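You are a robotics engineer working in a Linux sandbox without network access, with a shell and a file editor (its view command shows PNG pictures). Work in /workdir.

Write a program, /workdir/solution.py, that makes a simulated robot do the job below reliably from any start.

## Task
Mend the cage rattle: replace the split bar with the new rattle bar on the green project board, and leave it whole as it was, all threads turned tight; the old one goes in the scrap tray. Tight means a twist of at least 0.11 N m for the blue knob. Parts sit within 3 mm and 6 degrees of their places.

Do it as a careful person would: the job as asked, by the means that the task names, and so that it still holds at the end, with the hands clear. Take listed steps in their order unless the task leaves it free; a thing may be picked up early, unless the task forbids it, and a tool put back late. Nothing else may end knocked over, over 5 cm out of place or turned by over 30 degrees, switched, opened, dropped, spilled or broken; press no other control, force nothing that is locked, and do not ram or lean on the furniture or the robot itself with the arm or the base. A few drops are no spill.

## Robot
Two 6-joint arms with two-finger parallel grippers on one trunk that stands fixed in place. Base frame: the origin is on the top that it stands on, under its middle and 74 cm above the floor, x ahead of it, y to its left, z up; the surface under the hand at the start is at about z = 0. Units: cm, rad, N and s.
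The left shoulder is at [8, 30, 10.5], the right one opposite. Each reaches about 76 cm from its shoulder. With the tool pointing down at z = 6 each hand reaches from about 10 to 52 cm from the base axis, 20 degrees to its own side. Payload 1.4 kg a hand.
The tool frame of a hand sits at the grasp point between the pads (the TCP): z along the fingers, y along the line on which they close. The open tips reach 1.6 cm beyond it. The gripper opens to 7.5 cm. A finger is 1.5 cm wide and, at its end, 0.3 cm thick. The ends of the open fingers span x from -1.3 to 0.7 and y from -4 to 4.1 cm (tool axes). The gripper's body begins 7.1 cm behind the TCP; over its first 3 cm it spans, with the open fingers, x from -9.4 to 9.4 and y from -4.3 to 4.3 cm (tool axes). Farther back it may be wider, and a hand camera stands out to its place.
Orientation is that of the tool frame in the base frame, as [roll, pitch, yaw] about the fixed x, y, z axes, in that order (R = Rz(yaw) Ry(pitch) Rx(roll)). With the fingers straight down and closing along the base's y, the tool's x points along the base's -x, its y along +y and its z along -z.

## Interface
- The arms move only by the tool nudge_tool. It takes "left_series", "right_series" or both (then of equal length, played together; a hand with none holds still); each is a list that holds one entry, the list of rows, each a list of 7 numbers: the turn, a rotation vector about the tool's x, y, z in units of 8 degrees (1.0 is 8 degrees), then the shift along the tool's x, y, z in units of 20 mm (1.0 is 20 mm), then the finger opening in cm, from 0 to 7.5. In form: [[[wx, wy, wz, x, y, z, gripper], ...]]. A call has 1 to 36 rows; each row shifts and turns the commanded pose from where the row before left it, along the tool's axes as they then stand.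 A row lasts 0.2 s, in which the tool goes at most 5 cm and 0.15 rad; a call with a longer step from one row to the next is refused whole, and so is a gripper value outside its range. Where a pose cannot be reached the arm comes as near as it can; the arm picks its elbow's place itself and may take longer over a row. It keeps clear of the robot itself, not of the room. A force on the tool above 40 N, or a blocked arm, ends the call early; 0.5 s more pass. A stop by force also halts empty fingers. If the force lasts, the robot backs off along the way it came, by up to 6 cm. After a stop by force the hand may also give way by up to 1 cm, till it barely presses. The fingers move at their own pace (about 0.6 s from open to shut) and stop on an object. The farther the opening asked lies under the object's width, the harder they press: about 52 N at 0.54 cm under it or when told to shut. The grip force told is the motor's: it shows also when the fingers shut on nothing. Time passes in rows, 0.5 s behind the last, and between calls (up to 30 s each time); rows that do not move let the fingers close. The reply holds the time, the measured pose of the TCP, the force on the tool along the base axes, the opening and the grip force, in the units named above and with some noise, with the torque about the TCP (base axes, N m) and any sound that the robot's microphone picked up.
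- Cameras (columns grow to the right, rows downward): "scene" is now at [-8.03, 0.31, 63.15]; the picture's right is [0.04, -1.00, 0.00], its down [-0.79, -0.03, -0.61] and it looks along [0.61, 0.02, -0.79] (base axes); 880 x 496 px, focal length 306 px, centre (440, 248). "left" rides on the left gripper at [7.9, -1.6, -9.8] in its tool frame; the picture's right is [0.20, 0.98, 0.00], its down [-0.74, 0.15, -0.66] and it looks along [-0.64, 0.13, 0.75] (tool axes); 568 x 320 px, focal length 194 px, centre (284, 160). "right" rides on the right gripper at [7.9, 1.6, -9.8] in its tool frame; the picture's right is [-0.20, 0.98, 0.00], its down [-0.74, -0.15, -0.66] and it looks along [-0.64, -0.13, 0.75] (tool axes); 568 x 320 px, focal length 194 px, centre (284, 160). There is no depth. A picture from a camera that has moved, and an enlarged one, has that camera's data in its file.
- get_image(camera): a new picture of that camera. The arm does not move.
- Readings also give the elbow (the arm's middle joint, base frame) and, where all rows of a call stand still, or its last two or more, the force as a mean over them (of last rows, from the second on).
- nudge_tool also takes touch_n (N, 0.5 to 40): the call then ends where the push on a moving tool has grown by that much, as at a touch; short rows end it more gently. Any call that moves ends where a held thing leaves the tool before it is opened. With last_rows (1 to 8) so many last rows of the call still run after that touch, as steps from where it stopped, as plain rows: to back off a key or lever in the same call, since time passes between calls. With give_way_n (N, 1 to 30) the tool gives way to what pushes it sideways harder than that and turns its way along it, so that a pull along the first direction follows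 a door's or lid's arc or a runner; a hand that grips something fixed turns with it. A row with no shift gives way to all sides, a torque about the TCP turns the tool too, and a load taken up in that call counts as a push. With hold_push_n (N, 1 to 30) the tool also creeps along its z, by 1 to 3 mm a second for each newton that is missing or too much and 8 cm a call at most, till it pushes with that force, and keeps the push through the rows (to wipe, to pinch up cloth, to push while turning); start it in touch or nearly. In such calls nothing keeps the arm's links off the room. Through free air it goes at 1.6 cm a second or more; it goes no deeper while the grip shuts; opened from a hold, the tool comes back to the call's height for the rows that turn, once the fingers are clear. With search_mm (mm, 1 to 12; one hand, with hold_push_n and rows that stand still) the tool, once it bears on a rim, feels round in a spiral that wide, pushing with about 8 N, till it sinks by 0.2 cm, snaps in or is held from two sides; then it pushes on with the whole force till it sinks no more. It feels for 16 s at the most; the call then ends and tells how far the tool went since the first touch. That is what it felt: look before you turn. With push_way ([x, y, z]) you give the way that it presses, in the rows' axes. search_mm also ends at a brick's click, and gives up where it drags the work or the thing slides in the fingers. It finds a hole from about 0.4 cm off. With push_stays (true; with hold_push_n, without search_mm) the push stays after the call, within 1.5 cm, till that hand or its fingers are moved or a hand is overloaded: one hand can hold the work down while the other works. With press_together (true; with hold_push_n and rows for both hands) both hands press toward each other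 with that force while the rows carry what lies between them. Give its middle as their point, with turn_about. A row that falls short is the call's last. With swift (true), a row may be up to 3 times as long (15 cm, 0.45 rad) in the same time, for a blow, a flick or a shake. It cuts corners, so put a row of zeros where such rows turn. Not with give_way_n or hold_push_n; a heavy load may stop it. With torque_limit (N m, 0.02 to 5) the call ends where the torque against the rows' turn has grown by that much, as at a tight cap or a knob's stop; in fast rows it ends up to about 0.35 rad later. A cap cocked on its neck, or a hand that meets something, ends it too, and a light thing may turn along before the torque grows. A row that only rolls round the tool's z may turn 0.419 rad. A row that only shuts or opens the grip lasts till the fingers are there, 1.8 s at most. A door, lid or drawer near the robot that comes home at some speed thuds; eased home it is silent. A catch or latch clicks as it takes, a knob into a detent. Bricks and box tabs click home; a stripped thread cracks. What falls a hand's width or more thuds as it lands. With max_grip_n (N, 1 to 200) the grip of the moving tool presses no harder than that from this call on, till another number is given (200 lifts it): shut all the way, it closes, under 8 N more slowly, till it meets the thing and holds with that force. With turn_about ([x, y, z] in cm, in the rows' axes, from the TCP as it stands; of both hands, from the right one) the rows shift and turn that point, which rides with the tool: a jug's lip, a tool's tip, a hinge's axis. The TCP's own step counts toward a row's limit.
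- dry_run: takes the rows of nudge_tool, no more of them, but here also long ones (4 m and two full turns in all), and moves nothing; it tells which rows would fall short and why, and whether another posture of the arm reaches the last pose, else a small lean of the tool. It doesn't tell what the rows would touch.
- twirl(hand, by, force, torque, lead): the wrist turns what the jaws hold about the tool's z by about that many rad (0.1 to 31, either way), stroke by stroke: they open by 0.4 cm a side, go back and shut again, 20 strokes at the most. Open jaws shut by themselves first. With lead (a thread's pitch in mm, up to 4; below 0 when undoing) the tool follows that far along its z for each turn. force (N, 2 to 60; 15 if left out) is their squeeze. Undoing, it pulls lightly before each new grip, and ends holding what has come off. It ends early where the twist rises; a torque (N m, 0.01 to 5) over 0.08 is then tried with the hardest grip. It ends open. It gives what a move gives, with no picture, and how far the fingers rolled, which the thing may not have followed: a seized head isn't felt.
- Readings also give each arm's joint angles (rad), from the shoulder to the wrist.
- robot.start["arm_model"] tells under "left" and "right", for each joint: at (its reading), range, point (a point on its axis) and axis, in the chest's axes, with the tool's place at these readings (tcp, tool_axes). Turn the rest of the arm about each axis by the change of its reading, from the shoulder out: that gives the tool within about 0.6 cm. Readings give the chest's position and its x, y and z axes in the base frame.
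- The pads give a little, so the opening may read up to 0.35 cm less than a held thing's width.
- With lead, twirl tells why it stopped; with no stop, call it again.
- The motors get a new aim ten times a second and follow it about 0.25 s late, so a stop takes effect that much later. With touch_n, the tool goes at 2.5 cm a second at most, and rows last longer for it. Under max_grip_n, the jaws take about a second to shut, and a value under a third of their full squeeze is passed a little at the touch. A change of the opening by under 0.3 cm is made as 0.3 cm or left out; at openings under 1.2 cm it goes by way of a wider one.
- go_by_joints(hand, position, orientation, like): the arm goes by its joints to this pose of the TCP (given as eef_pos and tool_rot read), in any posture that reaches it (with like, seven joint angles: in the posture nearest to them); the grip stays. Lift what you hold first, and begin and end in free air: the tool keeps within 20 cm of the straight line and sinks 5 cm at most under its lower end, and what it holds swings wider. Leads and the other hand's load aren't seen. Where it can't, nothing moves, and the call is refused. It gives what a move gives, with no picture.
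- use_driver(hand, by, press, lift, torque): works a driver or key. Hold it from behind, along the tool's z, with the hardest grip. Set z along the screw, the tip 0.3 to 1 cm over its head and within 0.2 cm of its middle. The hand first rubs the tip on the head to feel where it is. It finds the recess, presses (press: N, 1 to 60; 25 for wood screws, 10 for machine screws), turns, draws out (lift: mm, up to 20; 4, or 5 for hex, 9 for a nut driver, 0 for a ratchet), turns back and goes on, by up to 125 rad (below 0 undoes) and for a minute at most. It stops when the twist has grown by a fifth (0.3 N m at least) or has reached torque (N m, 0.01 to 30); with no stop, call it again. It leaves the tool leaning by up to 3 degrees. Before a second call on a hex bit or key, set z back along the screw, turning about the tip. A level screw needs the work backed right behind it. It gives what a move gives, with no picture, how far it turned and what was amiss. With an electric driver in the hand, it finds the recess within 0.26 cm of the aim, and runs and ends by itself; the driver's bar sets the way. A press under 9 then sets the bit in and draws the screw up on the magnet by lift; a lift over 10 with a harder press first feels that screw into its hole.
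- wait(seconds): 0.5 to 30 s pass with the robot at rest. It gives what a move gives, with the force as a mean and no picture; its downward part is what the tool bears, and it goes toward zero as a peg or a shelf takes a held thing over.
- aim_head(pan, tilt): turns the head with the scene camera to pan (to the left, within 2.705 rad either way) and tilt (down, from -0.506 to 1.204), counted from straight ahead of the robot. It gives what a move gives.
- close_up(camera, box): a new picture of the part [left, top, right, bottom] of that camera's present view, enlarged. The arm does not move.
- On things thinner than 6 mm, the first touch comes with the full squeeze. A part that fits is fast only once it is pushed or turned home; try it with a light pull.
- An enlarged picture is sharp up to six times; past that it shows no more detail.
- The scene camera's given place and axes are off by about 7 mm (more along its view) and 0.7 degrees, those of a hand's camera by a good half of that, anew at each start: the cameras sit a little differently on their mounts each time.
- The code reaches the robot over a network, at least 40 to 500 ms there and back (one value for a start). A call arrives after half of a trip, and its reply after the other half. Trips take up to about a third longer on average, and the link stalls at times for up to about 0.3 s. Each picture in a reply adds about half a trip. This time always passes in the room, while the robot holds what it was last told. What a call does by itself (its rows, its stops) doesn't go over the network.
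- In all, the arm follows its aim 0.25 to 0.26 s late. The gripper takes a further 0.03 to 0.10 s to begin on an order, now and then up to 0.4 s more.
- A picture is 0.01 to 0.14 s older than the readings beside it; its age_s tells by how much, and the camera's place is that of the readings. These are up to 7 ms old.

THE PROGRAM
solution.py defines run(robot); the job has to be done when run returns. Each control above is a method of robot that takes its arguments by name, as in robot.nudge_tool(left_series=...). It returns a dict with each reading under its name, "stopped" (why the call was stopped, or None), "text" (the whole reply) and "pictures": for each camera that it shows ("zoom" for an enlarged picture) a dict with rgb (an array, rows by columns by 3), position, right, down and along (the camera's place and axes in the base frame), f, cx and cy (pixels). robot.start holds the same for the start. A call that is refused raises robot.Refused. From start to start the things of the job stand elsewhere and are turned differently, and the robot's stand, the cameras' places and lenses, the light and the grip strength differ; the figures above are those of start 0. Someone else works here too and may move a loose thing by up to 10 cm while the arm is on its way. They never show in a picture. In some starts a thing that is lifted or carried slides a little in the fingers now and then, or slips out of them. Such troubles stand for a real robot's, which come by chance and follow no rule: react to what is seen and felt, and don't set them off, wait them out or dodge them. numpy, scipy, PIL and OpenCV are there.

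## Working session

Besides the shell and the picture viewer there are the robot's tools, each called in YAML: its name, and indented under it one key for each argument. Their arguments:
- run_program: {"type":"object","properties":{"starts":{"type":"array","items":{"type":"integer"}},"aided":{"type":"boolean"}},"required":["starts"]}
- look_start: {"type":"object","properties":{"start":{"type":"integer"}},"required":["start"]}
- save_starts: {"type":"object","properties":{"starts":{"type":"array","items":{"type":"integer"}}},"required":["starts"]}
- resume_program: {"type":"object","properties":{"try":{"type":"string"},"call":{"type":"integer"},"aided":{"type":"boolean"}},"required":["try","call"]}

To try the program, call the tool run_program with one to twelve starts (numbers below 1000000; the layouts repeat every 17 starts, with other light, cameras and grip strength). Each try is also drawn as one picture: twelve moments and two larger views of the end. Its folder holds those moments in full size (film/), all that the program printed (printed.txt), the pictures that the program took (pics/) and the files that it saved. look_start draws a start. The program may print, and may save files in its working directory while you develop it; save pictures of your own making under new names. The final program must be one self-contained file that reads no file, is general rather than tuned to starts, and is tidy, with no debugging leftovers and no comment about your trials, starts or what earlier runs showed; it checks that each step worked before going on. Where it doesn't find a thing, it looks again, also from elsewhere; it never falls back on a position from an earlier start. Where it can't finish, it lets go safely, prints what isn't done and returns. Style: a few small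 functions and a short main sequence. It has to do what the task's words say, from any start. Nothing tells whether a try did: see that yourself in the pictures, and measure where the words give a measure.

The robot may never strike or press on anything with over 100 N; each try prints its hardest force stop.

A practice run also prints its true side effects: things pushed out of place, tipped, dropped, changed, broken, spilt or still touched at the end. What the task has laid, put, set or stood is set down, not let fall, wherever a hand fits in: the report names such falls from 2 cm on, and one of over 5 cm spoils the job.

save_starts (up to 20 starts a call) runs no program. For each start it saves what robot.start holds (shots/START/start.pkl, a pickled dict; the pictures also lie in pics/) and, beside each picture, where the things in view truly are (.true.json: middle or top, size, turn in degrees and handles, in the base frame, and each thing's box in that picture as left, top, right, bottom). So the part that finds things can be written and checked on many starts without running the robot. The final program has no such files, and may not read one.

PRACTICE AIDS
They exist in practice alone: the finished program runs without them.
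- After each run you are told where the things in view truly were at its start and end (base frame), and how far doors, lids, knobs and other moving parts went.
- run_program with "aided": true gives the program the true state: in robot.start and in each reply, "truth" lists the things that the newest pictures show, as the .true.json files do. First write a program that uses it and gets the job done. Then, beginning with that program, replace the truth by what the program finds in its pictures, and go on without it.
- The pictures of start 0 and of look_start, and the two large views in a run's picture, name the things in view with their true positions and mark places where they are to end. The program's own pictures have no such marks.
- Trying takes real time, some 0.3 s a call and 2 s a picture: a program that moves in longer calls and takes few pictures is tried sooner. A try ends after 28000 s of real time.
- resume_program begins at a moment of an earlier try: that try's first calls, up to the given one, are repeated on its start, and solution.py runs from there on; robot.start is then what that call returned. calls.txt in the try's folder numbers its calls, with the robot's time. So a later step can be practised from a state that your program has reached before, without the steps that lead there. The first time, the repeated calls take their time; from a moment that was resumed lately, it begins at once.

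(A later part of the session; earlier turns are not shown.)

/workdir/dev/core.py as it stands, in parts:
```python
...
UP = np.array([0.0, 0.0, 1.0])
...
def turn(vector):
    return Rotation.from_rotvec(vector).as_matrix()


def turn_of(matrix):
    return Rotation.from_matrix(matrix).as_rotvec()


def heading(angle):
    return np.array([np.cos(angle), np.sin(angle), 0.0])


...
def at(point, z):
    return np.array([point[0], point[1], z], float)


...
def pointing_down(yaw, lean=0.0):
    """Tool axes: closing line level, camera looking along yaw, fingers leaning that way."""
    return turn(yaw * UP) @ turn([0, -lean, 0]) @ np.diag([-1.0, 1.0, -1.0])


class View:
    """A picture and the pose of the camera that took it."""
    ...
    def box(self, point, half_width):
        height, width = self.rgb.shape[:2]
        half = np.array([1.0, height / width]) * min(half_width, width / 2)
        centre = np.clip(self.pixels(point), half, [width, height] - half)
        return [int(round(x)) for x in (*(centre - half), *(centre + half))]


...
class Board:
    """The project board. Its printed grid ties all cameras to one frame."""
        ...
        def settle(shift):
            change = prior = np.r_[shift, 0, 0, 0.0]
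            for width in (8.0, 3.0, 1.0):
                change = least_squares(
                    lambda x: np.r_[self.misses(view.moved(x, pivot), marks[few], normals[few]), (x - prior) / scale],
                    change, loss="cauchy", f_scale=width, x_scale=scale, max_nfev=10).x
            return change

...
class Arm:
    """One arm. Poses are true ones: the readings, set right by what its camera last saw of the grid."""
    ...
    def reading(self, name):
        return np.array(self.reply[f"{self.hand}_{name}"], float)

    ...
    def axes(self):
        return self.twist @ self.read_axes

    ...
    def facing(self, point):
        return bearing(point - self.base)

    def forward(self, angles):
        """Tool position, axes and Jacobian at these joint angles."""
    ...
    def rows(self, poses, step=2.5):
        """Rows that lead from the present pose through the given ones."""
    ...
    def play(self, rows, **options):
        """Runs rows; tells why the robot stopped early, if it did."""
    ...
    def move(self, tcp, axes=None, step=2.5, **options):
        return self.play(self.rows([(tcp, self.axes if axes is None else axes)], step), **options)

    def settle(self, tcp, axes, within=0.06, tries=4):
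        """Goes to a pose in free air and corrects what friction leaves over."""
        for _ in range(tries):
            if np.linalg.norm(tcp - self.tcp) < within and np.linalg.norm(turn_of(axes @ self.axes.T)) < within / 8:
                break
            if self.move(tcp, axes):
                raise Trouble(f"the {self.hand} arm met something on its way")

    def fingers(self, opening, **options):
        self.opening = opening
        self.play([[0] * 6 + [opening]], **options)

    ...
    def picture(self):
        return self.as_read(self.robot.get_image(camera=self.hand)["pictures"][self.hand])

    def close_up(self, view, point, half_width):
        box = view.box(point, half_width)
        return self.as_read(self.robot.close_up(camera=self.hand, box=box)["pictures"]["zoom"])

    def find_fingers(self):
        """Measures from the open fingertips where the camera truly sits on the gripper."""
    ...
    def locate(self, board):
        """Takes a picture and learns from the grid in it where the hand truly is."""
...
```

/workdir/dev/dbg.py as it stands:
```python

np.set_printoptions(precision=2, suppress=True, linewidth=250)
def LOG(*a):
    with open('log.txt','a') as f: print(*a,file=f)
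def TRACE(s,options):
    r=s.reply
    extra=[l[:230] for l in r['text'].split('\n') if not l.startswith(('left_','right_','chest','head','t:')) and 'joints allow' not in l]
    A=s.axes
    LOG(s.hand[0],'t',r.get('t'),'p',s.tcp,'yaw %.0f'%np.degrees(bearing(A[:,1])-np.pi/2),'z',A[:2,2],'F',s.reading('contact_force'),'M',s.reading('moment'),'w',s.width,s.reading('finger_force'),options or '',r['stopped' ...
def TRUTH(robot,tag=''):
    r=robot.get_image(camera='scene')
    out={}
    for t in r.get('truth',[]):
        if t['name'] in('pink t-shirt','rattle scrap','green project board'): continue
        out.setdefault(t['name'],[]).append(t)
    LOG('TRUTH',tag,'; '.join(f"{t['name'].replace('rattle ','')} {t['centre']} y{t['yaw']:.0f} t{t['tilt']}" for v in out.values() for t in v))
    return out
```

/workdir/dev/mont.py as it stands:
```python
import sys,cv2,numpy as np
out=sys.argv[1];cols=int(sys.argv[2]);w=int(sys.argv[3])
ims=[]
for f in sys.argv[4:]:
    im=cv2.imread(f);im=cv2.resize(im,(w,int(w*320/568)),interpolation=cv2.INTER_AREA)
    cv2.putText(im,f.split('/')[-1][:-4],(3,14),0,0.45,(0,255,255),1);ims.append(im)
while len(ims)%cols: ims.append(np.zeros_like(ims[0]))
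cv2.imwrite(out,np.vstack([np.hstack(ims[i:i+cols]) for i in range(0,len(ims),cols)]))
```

View /tmp/m.png

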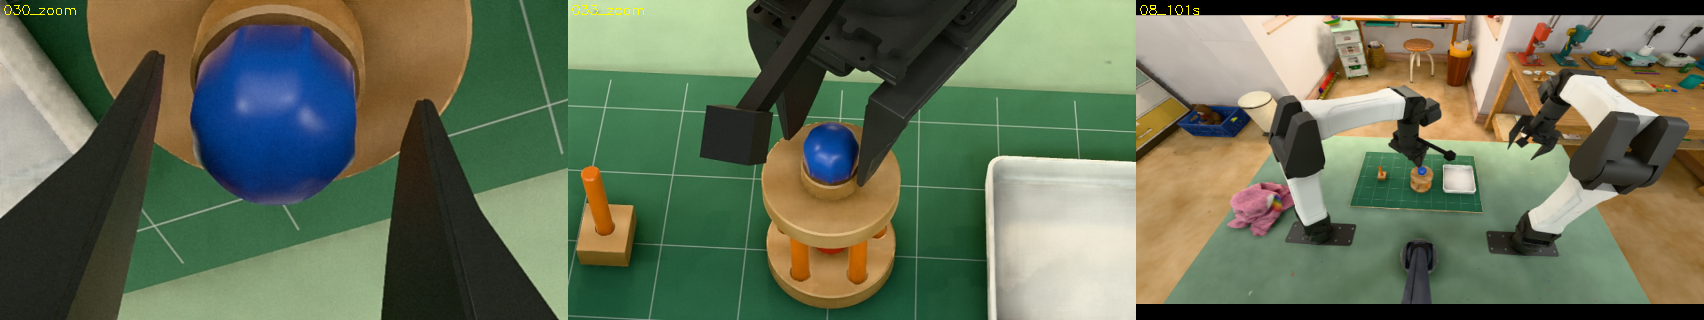

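```bash
cd /workdir/dev && cat >> dbg.py <<'EOF'
import pickle, base64, io
RESUME=None
class Counting:
    def __init__(s,robot,n=0):
        s._r=robot;s.n=n;s.start=robot.start;s.Refused=robot.Refused
    def __getattr__(s,k):
        f=getattr(s._r,k)
        def g(**kw):
            s.n+=1
            return f(**kw)
        return g
def SAVE(robot,name,state):
    class P(pickle.Pickler):
        def persistent_id(s,o):
            if o is robot: return 'robot'
            if isinstance(o,type) and globals().get(o.__name__) is o: return 'cls:'+o.__name__
            if isinstance(o,np.ndarray) and o.ndim==3 and o.dtype==np.uint8: return 'img'
    with open(f'ck_{name}.pkl','wb') as f: P(f).dump((robot.n,state))
    LOG('CHECKPOINT',name,robot.n)
def LOAD(robot):
    class U(pickle.Unpickler):
        def persistent_load(s,k): return robot if k=='robot' else None if k=='img' else globals()[k[4:]]
    robot.n,state=U(io.BytesIO(base64.b64decode(RESUME))).load()
    return state
EOF
cat > build.sh <<'EOF'
#!/bin/bash
# build.sh "files" [checkpoint]
cd /workdir/dev; cat $1 > ../solution.py
if [ -n "$2" ]; then echo "RESUME='$(base64 -w0 ../runs/$2)'" >> ../solution.py; fi
python3 -m py_compile ../solution.py
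EOF
chmod +x build.sh
cat > ex.py <<'EOF'
def setup(robot):
    c=np.array([t for t in robot.start['truth'] if t['name']=='green project board'][0]['centre'])
    board=Board(c,0)
    robot.aim_head(pan=float(np.arctan2(c[1], c[0]+8)), tilt=0.95)
    arms=[]
    for hand,sg in (('left',1),('right',-1)):
        A=Arm(robot,hand)
        A.move(np.array([33,31*sg,15.]),pointing_down(0.6*sg))
        LOG(A.find_fingers());arms.append(A)
    return c,board,arms
def scenezoom(robot,X,half=70):
    v=View(robot.get_image(camera='scene')['pictures']['scene'])
    return robot.close_up(camera='scene',box=v.box(X,half))
def T(robot,tag='',names=('blue knob','rattle foot','rattle top')):
    r=robot.get_image(camera='scene')
    ts=[t for t in r.get('truth',[]) if names is None and t['name'] not in('pink t-shirt','rattle scrap','green project board') or names and t['name'] in names]
    LOG('TRUTH',tag,'; '.join(f"{t['name'].replace('rattle ','')} {t['centre']} y{t['yaw']:.0f} t{t['tilt']}" for t in ts))
    return {t['name']:t for t in ts}
EOF
cat > e8.py <<'EOF'
def run(robot):
    robot=Counting(robot)
    c,board,(L,R)=setup(robot)
    a=L.facing(c);lean=0.2
    L.opening=4.5
    L.move(at(c+[-3,12,0],16),pointing_down(a,0.15));L.locate(board)
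    L.move(at(c,15),pointing_down(a-0.7,lean));L.locate(board)
    SAVE(robot,'above',(c,board,L,R))
    k=c
    for i in range(6):
        ax=pointing_down(a-0.7,lean);p=at(k,11.9)-0.2*heading(a-0.7)
        L.move(p+[0,0,0.3],ax);L.locate(board);L.settle(p,ax,0.12)
        L.fingers(0,max_grip_n=50)
        T(robot,'gripped')
        way=[float(x) for x in L.axes.T@-UP]
        L.play([[0]*7]*6,hold_push_n=20,push_way=way)
        T(robot,'pushed')
        w=L.axes.T@UP*0.1/np.radians(8);about=[float(x) for x in L.axes.T@(at(k,11)-L.tcp)]
        L.play([[*w,0,0,0,0]]*14,hold_push_n=20,push_way=way,turn_about=about)
        T(robot,'turned')
        L.fingers(4.5)
        k=T(robot,'open')['blue knob']['centre']
        L.move(at(k,12.3))
EOF
./build.sh "core.py dbg.py ex.py e8.py"
```

```text
(no output)
```

run_program:
  starts: [0]
  aided: true

```text
start 0: the program ran to its end; ended at 97 s after 97 calls; force stops 0; side effects: none; picture: runs/011_start0/film.png
truly, at the start (base frame, cm): rattle bar middle [26.3, 3.6, 4.8], turned 90.0 degrees; rattle bar middle [26.3, 0.4, 4.8], turned 90.0 degrees; rattle bar middle [28.5, 15.0, 4.4], turned 90.0 degrees; rattle top middle [28.5, 2.0, 8.7], turned 90.0 degrees; blue knob middle [28.5, 2.0, 11.1], turned 90.0 degrees; rattle scrap top [28.5, -12.5, 1.2], turned 90.0 degrees; scrap tray middle [28.5, -12.5, 1.9], turned 90.0 degrees; rattle foot middle [28.5, 2.0, 5.7], turned 90.0 degrees; green project board middle [28.5, 2.0, 1.2], turned 90.0 degrees; pink t-shirt middle [13.9, 50.7, 3.2], its own corners (two of the hem, then the upper outer ends) [[24.1, 53.4, 0.2], [15.2, 54.9, 0.1], [6.6, 57.9, 0.3], [17.7, 41.4, 0.1]], the middle of its top edge [4.3, 47.3, 0.9], 23%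 lying open
truly, at the end (base frame, cm): rattle bar middle [28.4, 4.3, 4.8], turned 125.0 degrees; rattle bar middle [25.8, 2.5, 4.8], turned 132.0 degrees; rattle bar middle [26.7, -0.6, 4.8], turned 133.0 degrees; rattle bar middle [28.5, 15.0, 4.4], turned 90.0 degrees; rattle top middle [28.3, 1.6, 8.7], turned 105.0 degrees; blue knob middle [28.3, 1.5, 11.2], turned -147.0 degrees; split bar middle [30.9, 2.3, 4.8], turned 118.0 degrees; rattle scrap top [28.5, -12.5, 1.2], turned 90.0 degrees; rattle foot middle [28.3, 1.5, 5.7], turned 107.0 degrees; green project board middle [28.5, 2.0, 1.2], turned 90.0 degrees; scrap tray middle [28.5, -12.5, 1.9], turned 90.0 degrees
```

```bash
cd /workdir && grep -v register runs/011_start0/log.txt | grep -E "TRUTH|hold_push|max_grip" | sed "s/'push_way.*}//" | cut -c1-330 | awk 'NR<=22 || /TRUTH (open|turned)/'
```

```text
l t 16.2 p [28.4   2.32 11.9 ] yaw -91 z [-0.01 -0.2 ] F [-2.1  2.9  0. ] M [-0.04  0.03  0.  ] w 2.69 52.0 {'max_grip_n': 50}  
TRUTH gripped top [28.4, 2.1, 8.7] y90 t1; blue knob [28.5, 2.1, 11.1] y90 t0; foot [28.4, 2.1, 5.7] y90 t0
l t 18.2 p [28.28  2.35 11.65] yaw -91 z [ 0.   -0.21] F [ 0.6  0.5 20.2] M [ 0.13  0.24 -0.06] w 2.69 51.9 {'hold_push_n': 20,   
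TRUTH pushed top [28.4, 2.1, 8.7] y90 t0; blue knob [28.4, 2.1, 11.1] y90 t0; foot [28.4, 2.1, 5.7] y90 t0
l t 21.7 p [28.23  1.94 11.61] yaw -13 z [ 0.21 -0.04] F [ 1.1  2.3 21.3] M [ 0.12  0.   -0.11] w 2.69 51.8 {'hold_push_n': 20,   
TRUTH turned top [28.4, 2.0, 8.6] y103 t0; blue knob [28.4, 2.1, 11.1] y168 t0; foot [28.4, 2.1, 5.7] y93 t0
TRUTH open top [28.4, 2.0, 8.7] y104 t0; blue knob [28.4, 2.0, 11.1] y169 t0; foot [28.4, 2.0, 5.7] y93 t0
l t 31.8 p [28.42  2.1  11.89] yaw -91 z [-0.  -0.2] F [-3.2  2.9 -0.9] M [-0.02  0.03 -0.05] w 2.65 52.1 {'max_grip_n': 50}  
TRUTH gripped top [28.3, 2.0, 8.7] y103 t0; blue knob [28.3, 2.0, 11.2] y169 t0; foot [28.4, 2.0, 5.8] y93 t0
l t 33.7 p [28.44  2.1  11.53] yaw -91 z [ 0.01 -0.21] F [ 0.9 -0.5 19.7] M [ 0.33  0.42 -0.04] w 2.65 52.0 {'hold_push_n': 20,   
TRUTH pushed top [28.4, 2.0, 8.6] y104 t0; blue knob [28.4, 2.0, 11.0] y168 t0; foot [28.4, 2.0, 5.6] y93 t0
l t 37.3 p [28.57  1.81 11.58] yaw -13 z [ 0.22 -0.05] F [-2.4  2.2 18.8] M [ 0.28 -0.29 -0.1 ] w 2.65 51.9 {'hold_push_n': 20,   
TRUTH turned top [28.4, 1.9, 8.6] y116 t0; blue knob [28.4, 2.0, 11.1] y-115 t0; foot [28.4, 2.0, 5.6] y97 t0
TRUTH open top [28.4, 1.9, 8.6] y116 t1; blue knob [28.4, 1.9, 11.1] y-115 t0; foot [28.4, 1.9, 5.6] y97 t0
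l t 45.8 p [28.31  2.2  11.94] yaw -92 z [-0.01 -0.2 ] F [ 2.2 -1.1  0.4] M [-0.02 -0.01  0.02] w 2.53 52.5 {'max_grip_n': 50}  
TRUTH gripped top [28.2, 2.0, 8.8] y112 t1; blue knob [28.2, 2.0, 11.2] y-116 t1; foot [28.3, 2.0, 5.8] y97 t1
l t 47.8 p [28.39  2.16 11.54] yaw -92 z [ 0.   -0.21] F [ 0.9  0.4 18.1] M [ 0.23  0.36 -0.06] w 2.52 51.7 {'hold_push_n': 20,   
TRUTH pushed top [28.4, 1.9, 8.6] y112 t0; blue knob [28.4, 2.0, 11.1] y-115 t0; foot [28.4, 2.0, 5.6] y97 t0
l t 51.3 p [28.36  1.82 11.55] yaw -14 z [ 0.23 -0.04] F [-0.2  1.6 19.2] M [ 0.26 -0.12 -0.11] w 2.52 51.6 {'hold_push_n': 20,   
TRUTH turned top [28.4, 1.9, 8.6] y117 t0; blue knob [28.4, 1.9, 11.1] y-37 t0; foot [28.4, 1.9, 5.7] y98 t0
TRUTH open top [28.3, 1.8, 8.6] y117 t1; blue knob [28.3, 1.9, 11.1] y-36 t0; foot [28.3, 1.9, 5.6] y98 t0
l t 60.0 p [28.36  2.09 12.  ] yaw -92 z [-0.  -0.2] F [-3.5  3.9  0.7] M [-0.03 -0.02 -0.04] w 2.63 51.2 {'max_grip_n': 50}  
TRUTH turned top [28.3, 1.8, 8.6] y117 t0; blue knob [28.3, 1.9, 11.1] y52 t0; foot [28.3, 1.9, 5.6] y100 t0
TRUTH open top [28.3, 1.8, 8.6] y118 t1; blue knob [28.3, 1.9, 11.1] y53 t0; foot [28.3, 1.9, 5.6] y100 t0
TRUTH turned top [28.4, 1.7, 8.6] y123 t0; blue knob [28.3, 1.7, 11.2] y134 t0; foot [28.3, 1.7, 5.7] y104 t0
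TRUTH open top [28.2, 1.7, 8.7] y112 t0; blue knob [28.3, 1.7, 11.2] y134 t0; foot [28.3, 1.7, 5.7] y104 t0
TRUTH turned top [28.3, 1.5, 8.6] y127 t1; blue knob [28.3, 1.6, 11.1] y-148 t0; foot [28.3, 1.6, 5.6] y107 t0
TRUTH open top [28.3, 1.5, 8.7] y104 t0; blue knob [28.3, 1.5, 11.2] y-147 t0; foot [28.3, 1.5, 5.7] y107 t0
```

```bash
cd /workdir && grep CHECK runs/011_start0/log.txt; cd dev; cat > e9.py <<'EOF'
def run(robot):
    robot=Counting(robot)
    c,board,L,R=LOAD(robot)
    a=L.facing(c);lean=0.2
    k=c
    for i in range(14):
        push=12 if i<1 else 5
        ax=pointing_down(a-0.9,lean);p=at(k,k[2]+0.85 if i else 11.9)-0.2*heading(a-0.9)
        L.move(p+[0,0,0.3],ax)
        if i%4==0: L.locate(board)
        L.settle(p,ax,0.15)
        L.fingers(0,max_grip_n=30)
        way=[float(x) for x in L.axes.T@-UP]
        L.play([[0]*7]*4,hold_push_n=push,push_way=way)
        w=L.axes.T@UP*0.1/np.radians(8);about=[float(x) for x in L.axes.T@(at(k,11)-L.tcp)]
        L.play([[*w,0,0,0,0]]*18,hold_push_n=push,push_way=way,turn_about=about)
        L.fingers(4.5)
        k=T(robot,'open')['blue knob']['centre']
        L.move(at(k,12.5))
        SAVE(robot,f's{i}',(c,board,L,R))
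EOF
./build.sh "core.py dbg.py ex.py e9.py" 011_start0/ck_above.pkl
```

```text
CHECKPOINT above 11
```

resume_program:
  try: "runs/011_start0"
  call: 11
  aided: true

```text
start 0: the program ran to its end; ended at 225 s after 146 calls; force stops 0; side effects: none; picture: runs/012_start0/film.png
truly, at the start (base frame, cm): rattle bar middle [26.3, 3.6, 4.8], turned 90.0 degrees; rattle bar middle [26.3, 0.4, 4.8], turned 90.0 degrees; rattle bar middle [28.5, 15.0, 4.4], turned 90.0 degrees; rattle top middle [28.5, 2.0, 8.7], turned 90.0 degrees; blue knob middle [28.5, 2.0, 11.1], turned 90.0 degrees; rattle scrap top [28.5, -12.5, 1.2], turned 90.0 degrees; scrap tray middle [28.5, -12.5, 1.9], turned 90.0 degrees; rattle foot middle [28.5, 2.0, 5.7], turned 90.0 degrees; green project board middle [28.5, 2.0, 1.2], turned 90.0 degrees; pink t-shirt middle [13.9, 50.7, 3.2], its own corners (two of the hem, then the upper outer ends) [[24.1, 53.4, 0.2], [15.2, 54.9, 0.1], [6.6, 57.9, 0.3], [17.7, 41.4, 0.1]], the middle of its top edge [4.3, 47.3, 0.9], 23% lying open
truly, at the end (base frame, cm): rattle bar middle [27.7, 4.4, 4.8], turned 123.0 degrees; rattle bar middle [25.5, 2.1, 4.8], turned 125.0 degrees; rattle bar middle [28.5, 15.0, 4.4], turned 90.0 degrees; rattle top middle [28.2, 1.7, 8.7], turned 117.0 degrees; blue knob middle [28.2, 1.7, 11.5], turned 44.0 degrees; split bar middle [30.5, 2.9, 4.8], turned 122.0 degrees; rattle scrap top [28.5, -12.5, 1.2], turned 90.0 degrees; rattle foot middle [28.2, 1.7, 5.7], turned 117.0 degrees; green project board middle [28.5, 2.0, 1.2], turned 90.0 degrees; scrap tray middle [28.5, -12.5, 1.9], turned 90.0 degrees
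```

```bash
cd /workdir && grep -E "TRUTH" runs/012_start0/log.txt | cut -c1-200; grep hold_push runs/012_start0/log.txt | sed "s/'push_way.*}//" | awk 'NR%2==0' | cut -c1-200; grep CHECK runs/012_start0/log.txt | tail -n 2
```

```text
TRUTH open top [28.4, 2.0, 8.6] y105 t1; blue knob [28.4, 1.9, 11.1] y-159 t0; foot [28.4, 1.9, 5.6] y95 t0
TRUTH open top [28.3, 2.0, 8.7] y105 t0; blue knob [28.4, 2.0, 11.2] y-68 t0; foot [28.4, 2.0, 5.7] y98 t0
TRUTH open top [28.4, 1.9, 8.7] y102 t0; blue knob [28.4, 1.9, 11.2] y32 t0; foot [28.4, 1.9, 5.7] y99 t0
TRUTH open top [28.4, 1.9, 8.7] y100 t0; blue knob [28.4, 1.9, 11.2] y135 t0; foot [28.4, 1.9, 5.7] y99 t0
TRUTH open top [28.4, 2.1, 8.7] y126 t0; blue knob [28.3, 2.1, 11.3] y-119 t0; foot [28.3, 2.1, 5.7] y113 t0
TRUTH open top [28.3, 2.0, 8.7] y122 t0; blue knob [28.3, 2.0, 11.3] y-25 t0; foot [28.3, 2.0, 5.7] y113 t0
TRUTH open top [28.3, 1.9, 8.7] y121 t0; blue knob [28.3, 1.9, 11.3] y67 t0; foot [28.3, 1.9, 5.7] y114 t0
TRUTH open top [28.2, 1.8, 8.7] y118 t0; blue knob [28.2, 1.8, 11.3] y166 t0; foot [28.2, 1.8, 5.7] y114 t0
TRUTH open top [28.2, 1.8, 8.7] y115 t0; blue knob [28.2, 1.8, 11.4] y-92 t0; foot [28.2, 1.8, 5.7] y114 t0
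TRUTH open top [28.2, 1.8, 8.7] y115 t0; blue knob [28.2, 1.8, 11.4] y20 t0; foot [28.2, 1.8, 5.7] y114 t0
TRUTH open top [28.2, 1.8, 8.7] y116 t0; blue knob [28.2, 1.8, 11.4] y111 t0; foot [28.2, 1.8, 5.7] y116 t0
TRUTH open top [28.2, 1.8, 8.7] y116 t0; blue knob [28.2, 1.8, 11.4] y-158 t0; foot [28.2, 1.8, 5.7] y116 t0
TRUTH open top [28.2, 1.7, 8.7] y117 t0; blue knob [28.2, 1.7, 11.5] y-59 t0; foot [28.2, 1.7, 5.7] y117 t0
TRUTH open top [28.2, 1.7, 8.7] y117 t0; blue knob [28.2, 1.7, 11.5] y44 t0; foot [28.2, 1.7, 5.7] y117 t0
l t 22.2 p [28.71  1.87 11.76] yaw -1 z [ 0.22 -0.  ] F [-2.   0.9 12.7] M [ 0.26 -0.13 -0.11] w 2.53 27.2 {'hold_push_n': 12,   
l t 38.5 p [28.72  1.83 12.  ] yaw -1 z [ 0.23 -0.  ] F [ 1.3 -2.6  9.9] M [ 0.3  -0.11 -0.05] w 2.53 30.0 {'hold_push_n': 5,   
l t 53.1 p [28.51  1.79 11.96] yaw -3 z [ 0.22 -0.01] F [-0.6  2.6  3.2] M [ 0.18 -0.12 -0.05] w 2.67 29.6 {'hold_push_n': 5,   
l t 69.2 p [28.81  1.78 12.07] yaw -1 z [ 0.23 -0.02] F [-3.2  2.7  2.2] M [ 0.14 -0.14 -0.08] w 2.72 30.0 {'hold_push_n': 5,   
l t 85.6 p [28.29  1.74 11.89] yaw -1 z [ 0.21 -0.  ] F [-0.8  1.7  9.1] M [ 0.15  0.04 -0.09] w 2.6 28.3 {'hold_push_n': 5,   
l t 100.3 p [28.5   1.83 12.  ] yaw -2 z [ 0.22 -0.02] F [-0.2 -1.2 10.1] M [ 0.15 -0.22 -0.06] w 2.55 27.1 {'hold_push_n': 5,   
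l t 115.9 p [28.42  1.74 12.01] yaw -1 z [ 0.21 -0.03] F [-2.2  1.3  6.2] M [ 0.15 -0.22 -0.09] w 2.55 30.8 {'hold_push_n': 5,   
l t 129.4 p [28.26  1.55 12.03] yaw -3 z [ 0.2  -0.03] F [-2.9  1.7  6.2] M [ 0.09 -0.09 -0.05] w 2.67 30.1 {'hold_push_n': 5,   
l t 145.8 p [28.37  1.5  12.12] yaw -1 z [ 0.22 -0.02] F [-0.8  1.3  5.7] M [ 0.12 -0.19 -0.09] w 2.72 30.6 {'hold_push_n': 5,   
l t 161.7 p [28.18  1.54 11.95] yaw -1 z [ 0.22 -0.01] F [ 0.6 -1.8 10.4] M [ 0.29 -0.02 -0.06] w 2.55 31.4 {'hold_push_n': 5,   
l t 177.2 p [28.3   1.52 12.22] yaw -1 z [ 0.23 -0.01] F [-2.5 -0.4  8.1] M [ 0.18 -0.13 -0.09] w 2.53 30.1 {'hold_push_n': 5,   
l t 192.5 p [28.5   1.51 12.17] yaw -1 z [ 0.22 -0.02] F [-2.7  1.8  6.8] M [ 0.21 -0.21 -0.06] w 2.53 29.6 {'hold_push_n': 5,   
l t 207.4 p [28.15  1.48 12.1 ] yaw -2 z [ 0.21 -0.02] F [ 0.7 -0.2 10.2] M [ 0.04 -0.13 -0.08] w 2.66 29.8 {'hold_push_n': 5,   
l t 223.2 p [28.41  1.49 12.36] yaw -1 z [ 0.23 -0.01] F [ 2.2 -2.8 10.6] M [ 0.18 -0.03 -0.08] w 2.72 30.5 {'hold_push_n': 5,   
CHECKPOINT s12 146
CHECKPOINT s13 157
```

```bash
cd /workdir/dev; cat > e10.py <<'EOF'
def run(robot):
    robot=Counting(robot)
    c,board,L,R=LOAD(robot)
    a=L.facing(c);lean=0.2
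    k=[28.2,1.7,11.5]
    for i in range(14):
        push=8
        ax=pointing_down(a-0.9,lean);p=at(k,k[2]+0.85)-0.2*heading(a-0.9)
        L.move(p+[0,0,0.3],ax)
        if i%4==0: L.locate(board)
        L.settle(p,ax,0.15)
        L.fingers(0,max_grip_n=30)
        way=[float(x) for x in L.axes.T@-UP]
        L.play([[0]*7]*4,hold_push_n=push,push_way=way)
        w=L.axes.T@UP*0.1/np.radians(8);about=[float(x) for x in L.axes.T@(at(k,11)-L.tcp)]
        L.play([[*w,0,0,0,0]]*18,hold_push_n=push,push_way=way,turn_about=about)
        p=L.tcp
        L.move(p+[0,0,0.8],step=0.3)
        t=T(robot,'pulled')
        if t['blue knob']['centre'][2]-t['rattle foot']['centre'][2]>6.25: break
        L.move(p,step=0.3)
        L.fingers(4.5)
        k=T(robot,'open')['blue knob']['centre']
        L.move(at(k,12.8))
    L.move(at(L.tcp,15))
    scenezoom(robot,at(c,8))
    spot=at(c+[-8,8,0],0)
    ax=pointing_down(a,lean)
    L.move(at(spot,15),ax);L.locate(board);L.move(at(spot,3.6),ax);L.locate(board)
    L.move(at(spot,2.3),ax,step=0.25,touch_n=6);L.fingers(4.5);L.move(at(spot,15),ax)
    t=T(robot,'knob down');k=t['rattle top']['centre']
    SAVE(robot,'knobdown',(c,board,L,R))
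    ax=pointing_down(a,0.1)
    L.move(at(k,14),ax);L.locate(board);L.settle(at(k,10.5),ax,0.15);L.locate(board);L.settle(at(k,10.45),ax,0.1)
    L.fingers(0,max_grip_n=30)
    T(robot,'top gripped',None)
    for dz in (0.6,0.6,0.6,1,1.5):
        L.move(L.tcp+[0,0,dz],step=0.25);T(robot,'lift',None)
    scenezoom(robot,at(c,8))
    L.move(at(c+[-4,16,0],20),pointing_down(a,0.5))
    scenezoom(robot,at(c,5),40)
    SAVE(robot,'topoff',(c,board,L,R))
    T(robot,'off',None)
EOF
./build.sh "core.py dbg.py ex.py e10.py" 012_start0/ck_s13.pkl
```

```text
(no output)
```

resume_program:
  try: "runs/012_start0"
  call: 157
  aided: true

```text
start 0: the program ran to its end; ended at 397 s after 144 calls; force stops 0; side effects: rattle top is still touched; picture: runs/013_start0/film.png
truly, at the start (base frame, cm): rattle bar middle [26.3, 3.6, 4.8], turned 90.0 degrees; rattle bar middle [26.3, 0.4, 4.8], turned 90.0 degrees; rattle bar middle [28.5, 15.0, 4.4], turned 90.0 degrees; rattle top middle [28.5, 2.0, 8.7], turned 90.0 degrees; blue knob middle [28.5, 2.0, 11.1], turned 90.0 degrees; rattle scrap top [28.5, -12.5, 1.2], turned 90.0 degrees; scrap tray middle [28.5, -12.5, 1.9], turned 90.0 degrees; rattle foot middle [28.5, 2.0, 5.7], turned 90.0 degrees; green project board middle [28.5, 2.0, 1.2], turned 90.0 degrees; pink t-shirt middle [13.9, 50.7, 3.2], its own corners (two of the hem, then the upper outer ends) [[24.1, 53.4, 0.2], [15.2, 54.9, 0.1], [6.6, 57.9, 0.3], [17.7, 41.4, 0.1]], the middle of its top edge [4.3, 47.3, 0.9], 23% lying open
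truly, at the end (base frame, cm): red rattle ring middle [26.3, 4.5, 3.0], turned 119.0 degrees; yellow rattle ring middle [26.3, 4.5, 4.5], turned 119.0 degrees; rattle bar middle [25.9, 7.2, 4.8], turned 116.0 degrees; rattle bar middle [23.7, 4.9, 4.8], turned 118.0 degrees; rattle bar middle [25.1, 2.1, 4.8], turned 124.0 degrees; rattle bar middle [28.2, 2.7, 4.8], turned 114.0 degrees; rattle bar middle [28.5, 15.0, 4.4], turned 90.0 degrees; rattle top middle [24.3, 18.6, 17.6], turned 115.0 degrees; blue knob middle [19.8, 10.6, 1.9], turned 62.0 degrees; split bar middle [28.7, 5.8, 4.8], turned 113.0 degrees; rattle scrap top [28.5, -12.5, 1.2], turned 90.0 degrees; rattle foot middle [26.3, 4.5, 5.7], turned 117.0 degrees; scrap tray middle [28.5, -12.5, 1.9], turned 90.0 degrees; green project board middle [28.5, 2.0, 1.2], turned 90.0 degrees; pink t-shirt middle [13.9, 50.7, 3.2], its own corners (two of the hem, then the upper outer ends) [[24.1, 53.4, 0.2], [15.2, 54.9, 0.1], [6.6, 57.9, 0.3], [17.7, 41.4, 0.1]], the middle of its top edge [4.3, 47.3, 0.9], 23% lying open
```

```bash
cd /workdir && grep -E "TRUTH|CHECK" runs/013_start0/log.txt | cut -c1-330 | grep -v "TRUTH open"; python3 dev/mont.py /tmp/m.png 3 600 $(ls runs/013_start0/pics/*zoom.png | tail -n 3); grep -B22 "TRUTH off" runs/013_start0/log.txt | grep "^l" | cut -c1-200
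```

```text
TRUTH pulled top [28.0, 2.0, 8.8] y118 t1; blue knob [28.0, 1.9, 11.7] y154 t1; foot [27.9, 2.0, 5.9] y118 t1
TRUTH pulled top [27.7, 2.4, 8.9] y118 t1; blue knob [27.8, 2.3, 11.8] y-115 t1; foot [27.7, 2.4, 6.0] y118 t1
TRUTH pulled top [27.3, 2.8, 8.8] y118 t1; blue knob [27.4, 2.8, 11.7] y-23 t1; foot [27.3, 2.9, 5.9] y118 t1
TRUTH pulled top [27.0, 3.3, 9.0] y118 t1; blue knob [27.1, 3.2, 11.9] y67 t1; foot [27.0, 3.3, 6.0] y118 t1
TRUTH pulled top [26.6, 3.8, 8.9] y119 t1; blue knob [26.6, 3.7, 11.9] y167 t1; foot [26.5, 3.8, 6.0] y118 t1
TRUTH pulled top [26.3, 4.3, 8.9] y119 t1; blue knob [26.3, 4.2, 11.9] y-90 t1; foot [26.2, 4.3, 6.0] y119 t1
TRUTH pulled top [26.0, 4.7, 9.0] y119 t1; blue knob [26.1, 4.6, 12.0] y20 t1; foot [26.0, 4.7, 6.0] y119 t1
TRUTH pulled top [25.7, 5.0, 8.7] y119 t0; blue knob [25.6, 5.1, 12.0] y111 t1; foot [25.7, 4.9, 5.7] y119 t0
TRUTH knob down top [25.9, 4.7, 8.7] y107 t0; blue knob [19.8, 10.6, 1.9] y62 t0; foot [25.9, 4.8, 5.7] y119 t0
CHECKPOINT knobdown 272
TRUTH top gripped red ring [25.8, 4.9, 3.0] y119 t0; bar [25.5, 7.4, 4.8] y118 t3; bar [23.3, 5.2, 4.8] y120 t2; bar [24.7, 2.4, 4.8] y126 t2; bar [28.5, 15.0, 4.4] y90 t0; top [25.9, 4.8, 8.7] y114 t0; blue knob [19.8, 10.6, 1.9] y62 t0; foot [25.9, 4.8, 5.7] y119 t0; scrap tray [28.5, -12.5, 1.9] y90 t0
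TRUTH lift red ring [26.0, 4.8, 3.1] y118 t3; bar [25.8, 7.3, 5.1] y117 t5; bar [23.5, 5.1, 5.1] y119 t3; bar [25.0, 2.2, 4.9] y125 t2; bar [28.5, 15.0, 4.4] y90 t0; top [26.3, 4.5, 9.1] y114 t1; blue knob [19.8, 10.6, 1.9] y62 t0; foot [26.2, 4.6, 5.9] y118 t3; scrap tray [28.5, -12.5, 1.9] y90 t0
TRUTH lift red ring [26.3, 4.5, 3.0] y118 t1; bar [26.0, 7.1, 4.9] y116 t3; bar [23.8, 4.9, 4.9] y118 t2; bar [25.2, 2.1, 4.8] y124 t1; bar [28.5, 15.0, 4.4] y90 t0; top [26.5, 4.4, 9.6] y114 t1; blue knob [19.8, 10.6, 1.9] y62 t0; foot [26.4, 4.5, 5.8] y117 t1; scrap tray [28.5, -12.5, 1.9] y90 t0
TRUTH lift red ring [26.3, 4.6, 3.0] y118 t1; bar [25.9, 7.1, 4.9] y116 t1; bar [23.7, 4.9, 4.9] y118 t1; bar [25.2, 2.1, 4.8] y124 t1; bar [28.5, 15.0, 4.4] y90 t0; top [26.5, 4.4, 10.1] y114 t1; blue knob [19.8, 10.6, 1.9] y62 t0; foot [26.4, 4.5, 5.8] y117 t1; scrap tray [28.5, -12.5, 1.9] y90 t0
TRUTH lift red ring [26.3, 4.5, 3.1] y119 t2; bar [25.9, 7.1, 4.9] y116 t2; bar [23.7, 4.8, 4.9] y118 t2; bar [25.2, 2.0, 4.9] y124 t2; bar [28.5, 15.0, 4.4] y90 t0; top [26.5, 4.3, 11.2] y114 t1; blue knob [19.8, 10.6, 1.9] y62 t0; foot [26.4, 4.5, 5.8] y117 t2; scrap tray [28.5, -12.5, 1.9] y90 t0
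TRUTH lift red ring [26.3, 4.5, 3.0] y119 t0; yellow ring [26.3, 4.5, 4.5] y119 t0; bar [25.9, 7.2, 4.8] y116 t0; bar [23.7, 4.9, 4.8] y118 t0; bar [25.1, 2.1, 4.8] y124 t0; bar [28.5, 15.0, 4.4] y90 t0; top [26.7, 4.2, 12.7] y114 t2; blue knob [19.8, 10.6, 1.9] y62 t0; foot [26.3, 4.5, 5.7] y117 t0; scrap tray [28.5, -12.5, 1.9
CHECKPOINT topoff 300
TRUTH off red ring [26.3, 4.5, 3.0] y119 t0; yellow ring [26.3, 4.5, 4.5] y119 t0; bar [25.9, 7.2, 4.8] y116 t0; bar [23.7, 4.9, 4.8] y118 t0; bar [25.1, 2.1, 4.8] y124 t0; bar [28.2, 2.7, 4.8] y114 t0; bar [28.5, 15.0, 4.4] y90 t0; top [24.3, 18.6, 17.6] y115 t20; blue knob [19.8, 10.6, 1.9] y62 t0; split bar [28.7, 5.8, 4.8] y
l t 379.8 p [25.51  4.97 10.49] yaw -51 z [ 0.05 -0.07] F [-2.6  1.2  1.2] M [ 0.11 -0.01  0.  ] w 4.54 0.1   
l t 380.6 p [25.67  4.9  10.5 ] yaw -51 z [ 0.05 -0.07] F [-1.5  1.1  3. ] M [0.11 0.03 0.05] w 4.54 0.1   
l t 381.7 p [25.93  4.65 10.49] yaw -51 z [ 0.06 -0.08] F [-1.6  0.8  3.5] M [0.08 0.04 0.  ] w 4.54 0.0   
l t 382.7 p [25.77  4.79 10.47] yaw -51 z [ 0.05 -0.07] F [ 1.7 -0.9  5.9] M [0.07 0.07 0.01] w 4.54 0.0   
l t 383.5 p [25.82  4.83 10.46] yaw -51 z [ 0.06 -0.08] F [-1.3 -0.5  4.7] M [ 0.08  0.05 -0.03] w 4.54 0.0   
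l t 384.5 p [26.04  4.52 10.5 ] yaw -51 z [ 0.07 -0.09] F [0.4 0.2 6.8] M [ 0.05  0.1  -0.01] w 4.54 0.4   
l t 385.3 p [26.04  4.55 10.5 ] yaw -51 z [ 0.07 -0.09] F [ 1.6 -1.4  6.7] M [ 0.05  0.09 -0.03] w 4.54 0.2   
l t 386.7 p [26.21  4.28 10.5 ] yaw -51 z [ 0.07 -0.1 ] F [-3.7  3.8  2.5] M [ 0.02 -0.04 -0.05] w 3.01 25.5 {'max_grip_n': 30}  
l t 388.0 p [26.54  4.05 10.86] yaw -51 z [ 0.09 -0.11] F [-2.8  3.7 -2. ] M [-0.03  0.05 -0.01] w 3.0 30.8   
l t 389.3 p [26.75  3.94 11.45] yaw -51 z [ 0.1  -0.11] F [-3.   2.5 -1.7] M [-0.07  0.03  0.02] w 3.0 30.1   
l t 390.6 p [26.79  4.03 11.95] yaw -51 z [ 0.1  -0.11] F [-2.1  1.5 -2.7] M [-0.07 -0.04  0.  ] w 3.0 30.7   
l t 392.2 p [26.92  3.96 13.01] yaw -51 z [ 0.1  -0.11] F [-1.   0.  -1.7] M [-0.03  0.01  0.01] w 3.0 30.6   
l t 394.1 p [27.07  3.89 14.54] yaw -51 z [ 0.1  -0.12] F [-2.9  1.6 -2.4] M [-0.04  0.    0.01] w 3.0 30.5   
l t 396.6 p [24.37 18.33 19.59] yaw -50 z [ 0.31 -0.36] F [ 0.4 -0.7  2.2] M [-0.02 -0.03  0.04] w 3.0 30.7   
```

View /tmp/m.png

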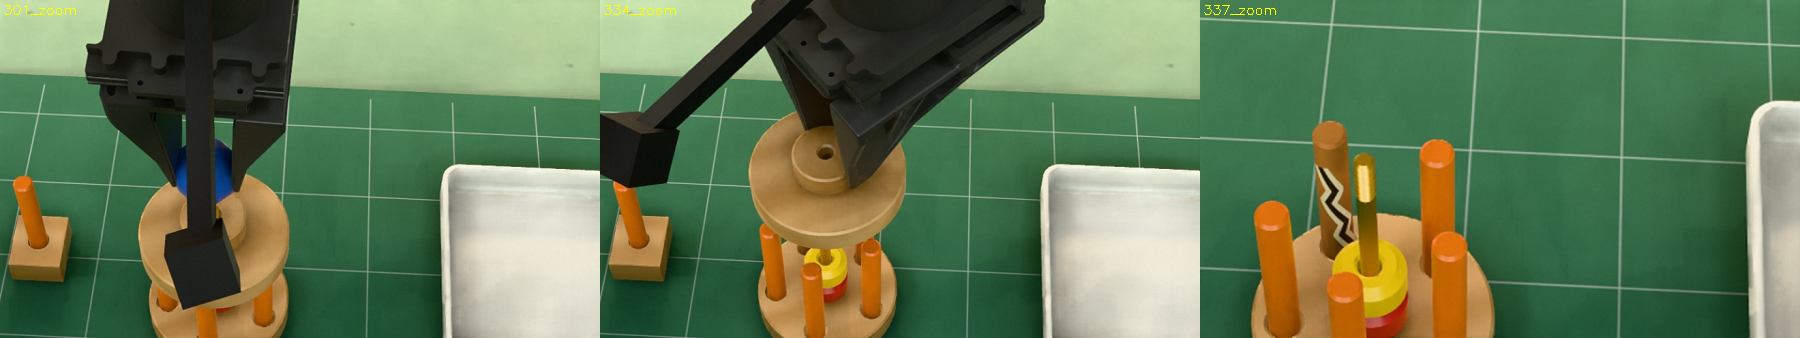

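```bash
cd /workdir/dev; cat > e11.py <<'EOF'
def lagdata(A,robot,n=40):
    rng=np.random.default_rng(1);out=[]
    P,Rc=A.reading('eef_pos'),A.read_axes;P0,R0=P.copy(),Rc.copy()
    for i in range(n):
        s=[0.15,0.5,1.5][i%3]
        d=rng.normal(size=3)*s-0.3*(P-P0);w=rng.normal(size=3)*s*0.02*(i%2)-0.3*turn_of(R0.T@Rc)
        m=int(max(1,np.ceil(np.linalg.norm(d)/0.6)));rows=[]
        for k in range(m):
            rows.append([*(w/m/np.radians(8)),*(Rc.T@d/m/2),A.opening]);P=P+d/m;Rc=Rc@turn(w/m)
        A.play(rows)
        out.append((P,Rc,A.reading('eef_pos'),A.read_axes,A.reading('joint angles')))
    return out
def run(robot):
    robot=Counting(robot)
    c,board,L,R=LOAD(robot)
    a=L.facing(c)
    L.move(np.array([30,14,22.]),pointing_down(-1.2,0.8))
    R.move(np.array([34,-14,13.]),pointing_down(1.5,0.8))
    v=R.picture();X=L.tcp+L.axes[:,2]*1.5
    z=R.close_up(v,X,48)
    scenezoom(robot,at([26.3,4.5],5.5),45)
    R.move(np.array([32,-24,11.]),pointing_down(0.3,0.1))
    pickle.dump((lagdata(R,robot,60),R.model),open('lag.pkl','wb'))
EOF
./build.sh "core.py dbg.py ex.py e11.py" 013_start0/ck_topoff.pkl
```

```text
(no output)
```

resume_program:
  try: "runs/013_start0"
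  call: 300
  aided: true

```text
start 0: the program ran to its end; ended at 476 s after 67 calls; force stops 0; side effects: rattle top is still touched; picture: runs/014_start0/film.png
truly, at the start (base frame, cm): rattle bar middle [26.3, 3.6, 4.8], turned 90.0 degrees; rattle bar middle [26.3, 0.4, 4.8], turned 90.0 degrees; rattle bar middle [28.5, 15.0, 4.4], turned 90.0 degrees; rattle top middle [28.5, 2.0, 8.7], turned 90.0 degrees; blue knob middle [28.5, 2.0, 11.1], turned 90.0 degrees; rattle scrap top [28.5, -12.5, 1.2], turned 90.0 degrees; scrap tray middle [28.5, -12.5, 1.9], turned 90.0 degrees; rattle foot middle [28.5, 2.0, 5.7], turned 90.0 degrees; green project board middle [28.5, 2.0, 1.2], turned 90.0 degrees; pink t-shirt middle [13.9, 50.7, 3.2], its own corners (two of the hem, then the upper outer ends) [[24.1, 53.4, 0.2], [15.2, 54.9, 0.1], [6.6, 57.9, 0.3], [17.7, 41.4, 0.1]], the middle of its top edge [4.3, 47.3, 0.9], 23% lying open
truly, at the end (base frame, cm): red rattle ring middle [26.3, 4.5, 3.0], turned 119.0 degrees; yellow rattle ring middle [26.3, 4.5, 4.5], turned 119.0 degrees; rattle bar middle [25.9, 7.2, 4.8], turned 116.0 degrees; rattle bar middle [23.7, 4.9, 4.8], turned 118.0 degrees; rattle bar middle [25.1, 2.1, 4.8], turned 124.0 degrees; rattle bar middle [28.2, 2.7, 4.8], turned 114.0 degrees; rattle bar middle [28.5, 15.0, 4.4], turned 90.0 degrees; rattle top middle [29.9, 14.0, 19.7], turned 96.0 degrees; blue knob middle [19.8, 10.6, 1.9], turned 62.0 degrees; split bar middle [28.7, 5.8, 4.8], turned 113.0 degrees; rattle scrap top [28.5, -12.5, 1.2], turned 90.0 degrees; scrap tray middle [28.5, -12.5, 1.9], turned 90.0 degrees; rattle foot middle [26.3, 4.5, 5.7], turned 117.0 degrees; green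 project board middle [28.5, 2.0, 1.2], turned 90.0 degrees; pink t-shirt middle [13.9, 50.7, 3.2], its own corners (two of the hem, then the upper outer ends) [[24.1, 53.4, 0.2], [15.2, 54.9, 0.1], [6.6, 57.9, 0.3], [17.7, 41.4, 0.1]], the middle of its top edge [4.3, 47.3, 0.9], 23% lying open
```

```bash
cd /workdir && python3 dev/mont.py /tmp/m.png 2 700 $(ls runs/014_start0/pics/*zoom.png | tail -n 2); cd dev; cat > t4.py <<'EOF'
import pickle,sys,types
exec(open('core.py').read())
np.set_printoptions(precision=4,suppress=True,linewidth=200)
D,m=pickle.load(open(sys.argv[1],'rb'))
A=Arm.__new__(Arm);A.model=m;A.chest=np.array([0,0,10.5])
def ik(p,R,q):
    for _ in range(10):
        h,f,J=A.forward(q);q=q+np.linalg.pinv(J)@np.r_[p-h,turn_of(R@f.T)]
    return q
qc=np.array([ik(d[0],d[1],d[4]) for d in D]);qm=np.array([ik(d[2],d[3],d[4]) for d in D]);qr=np.array([d[4] for d in D])
print('ik-read',(qm-qr).mean(0),(qm-qr).std(0))
W,H=600,300;img=np.full((2*H,3*W,3),255,np.uint8)
for n,j in enumerate((0,1,3,4,5,6)):
    ox,oy=n%3*W,n//3*H
    lag=qc[:,j]-qm[:,j];lag-=np.median(lag);dq=np.diff(qc[:,j]);
    cv2.line(img,(ox,oy+H//2),(ox+W,oy+H//2),(0,0,0));cv2.line(img,(ox+W//2,oy),(ox+W//2,oy+H),(0,0,0));cv2.rectangle(img,(ox,oy),(ox+W,oy+H),(200,0,0))
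    for k in range(-3,4): cv2.line(img,(ox+W//2-5,int(oy+H//2-k*.01*4500)),(ox+W//2+5,int(oy+H//2-k*.01*4500)),(0,0,0))
    for x,y in zip(lag[:-1]+dq,lag[1:]): cv2.circle(img,(int(ox+W//2+np.clip(x,-.065,.065)*4500),int(oy+H//2-y*4500)),3,(0,0,255),-1)
    cv2.putText(img,f'joint {j}',(ox+5,oy+20),0,.6,(0,0,0))
cv2.imwrite('/tmp/m2.png',img)
EOF
python3 t4.py ../runs/014_start0/lag.pkl
```

```text
ik-read [ 0.0001 -0.0002  0.      0.0003 -0.0001 -0.0002  0.    ] [0.0007 0.0011 0.     0.001  0.0009 0.0008 0.001 ]
```

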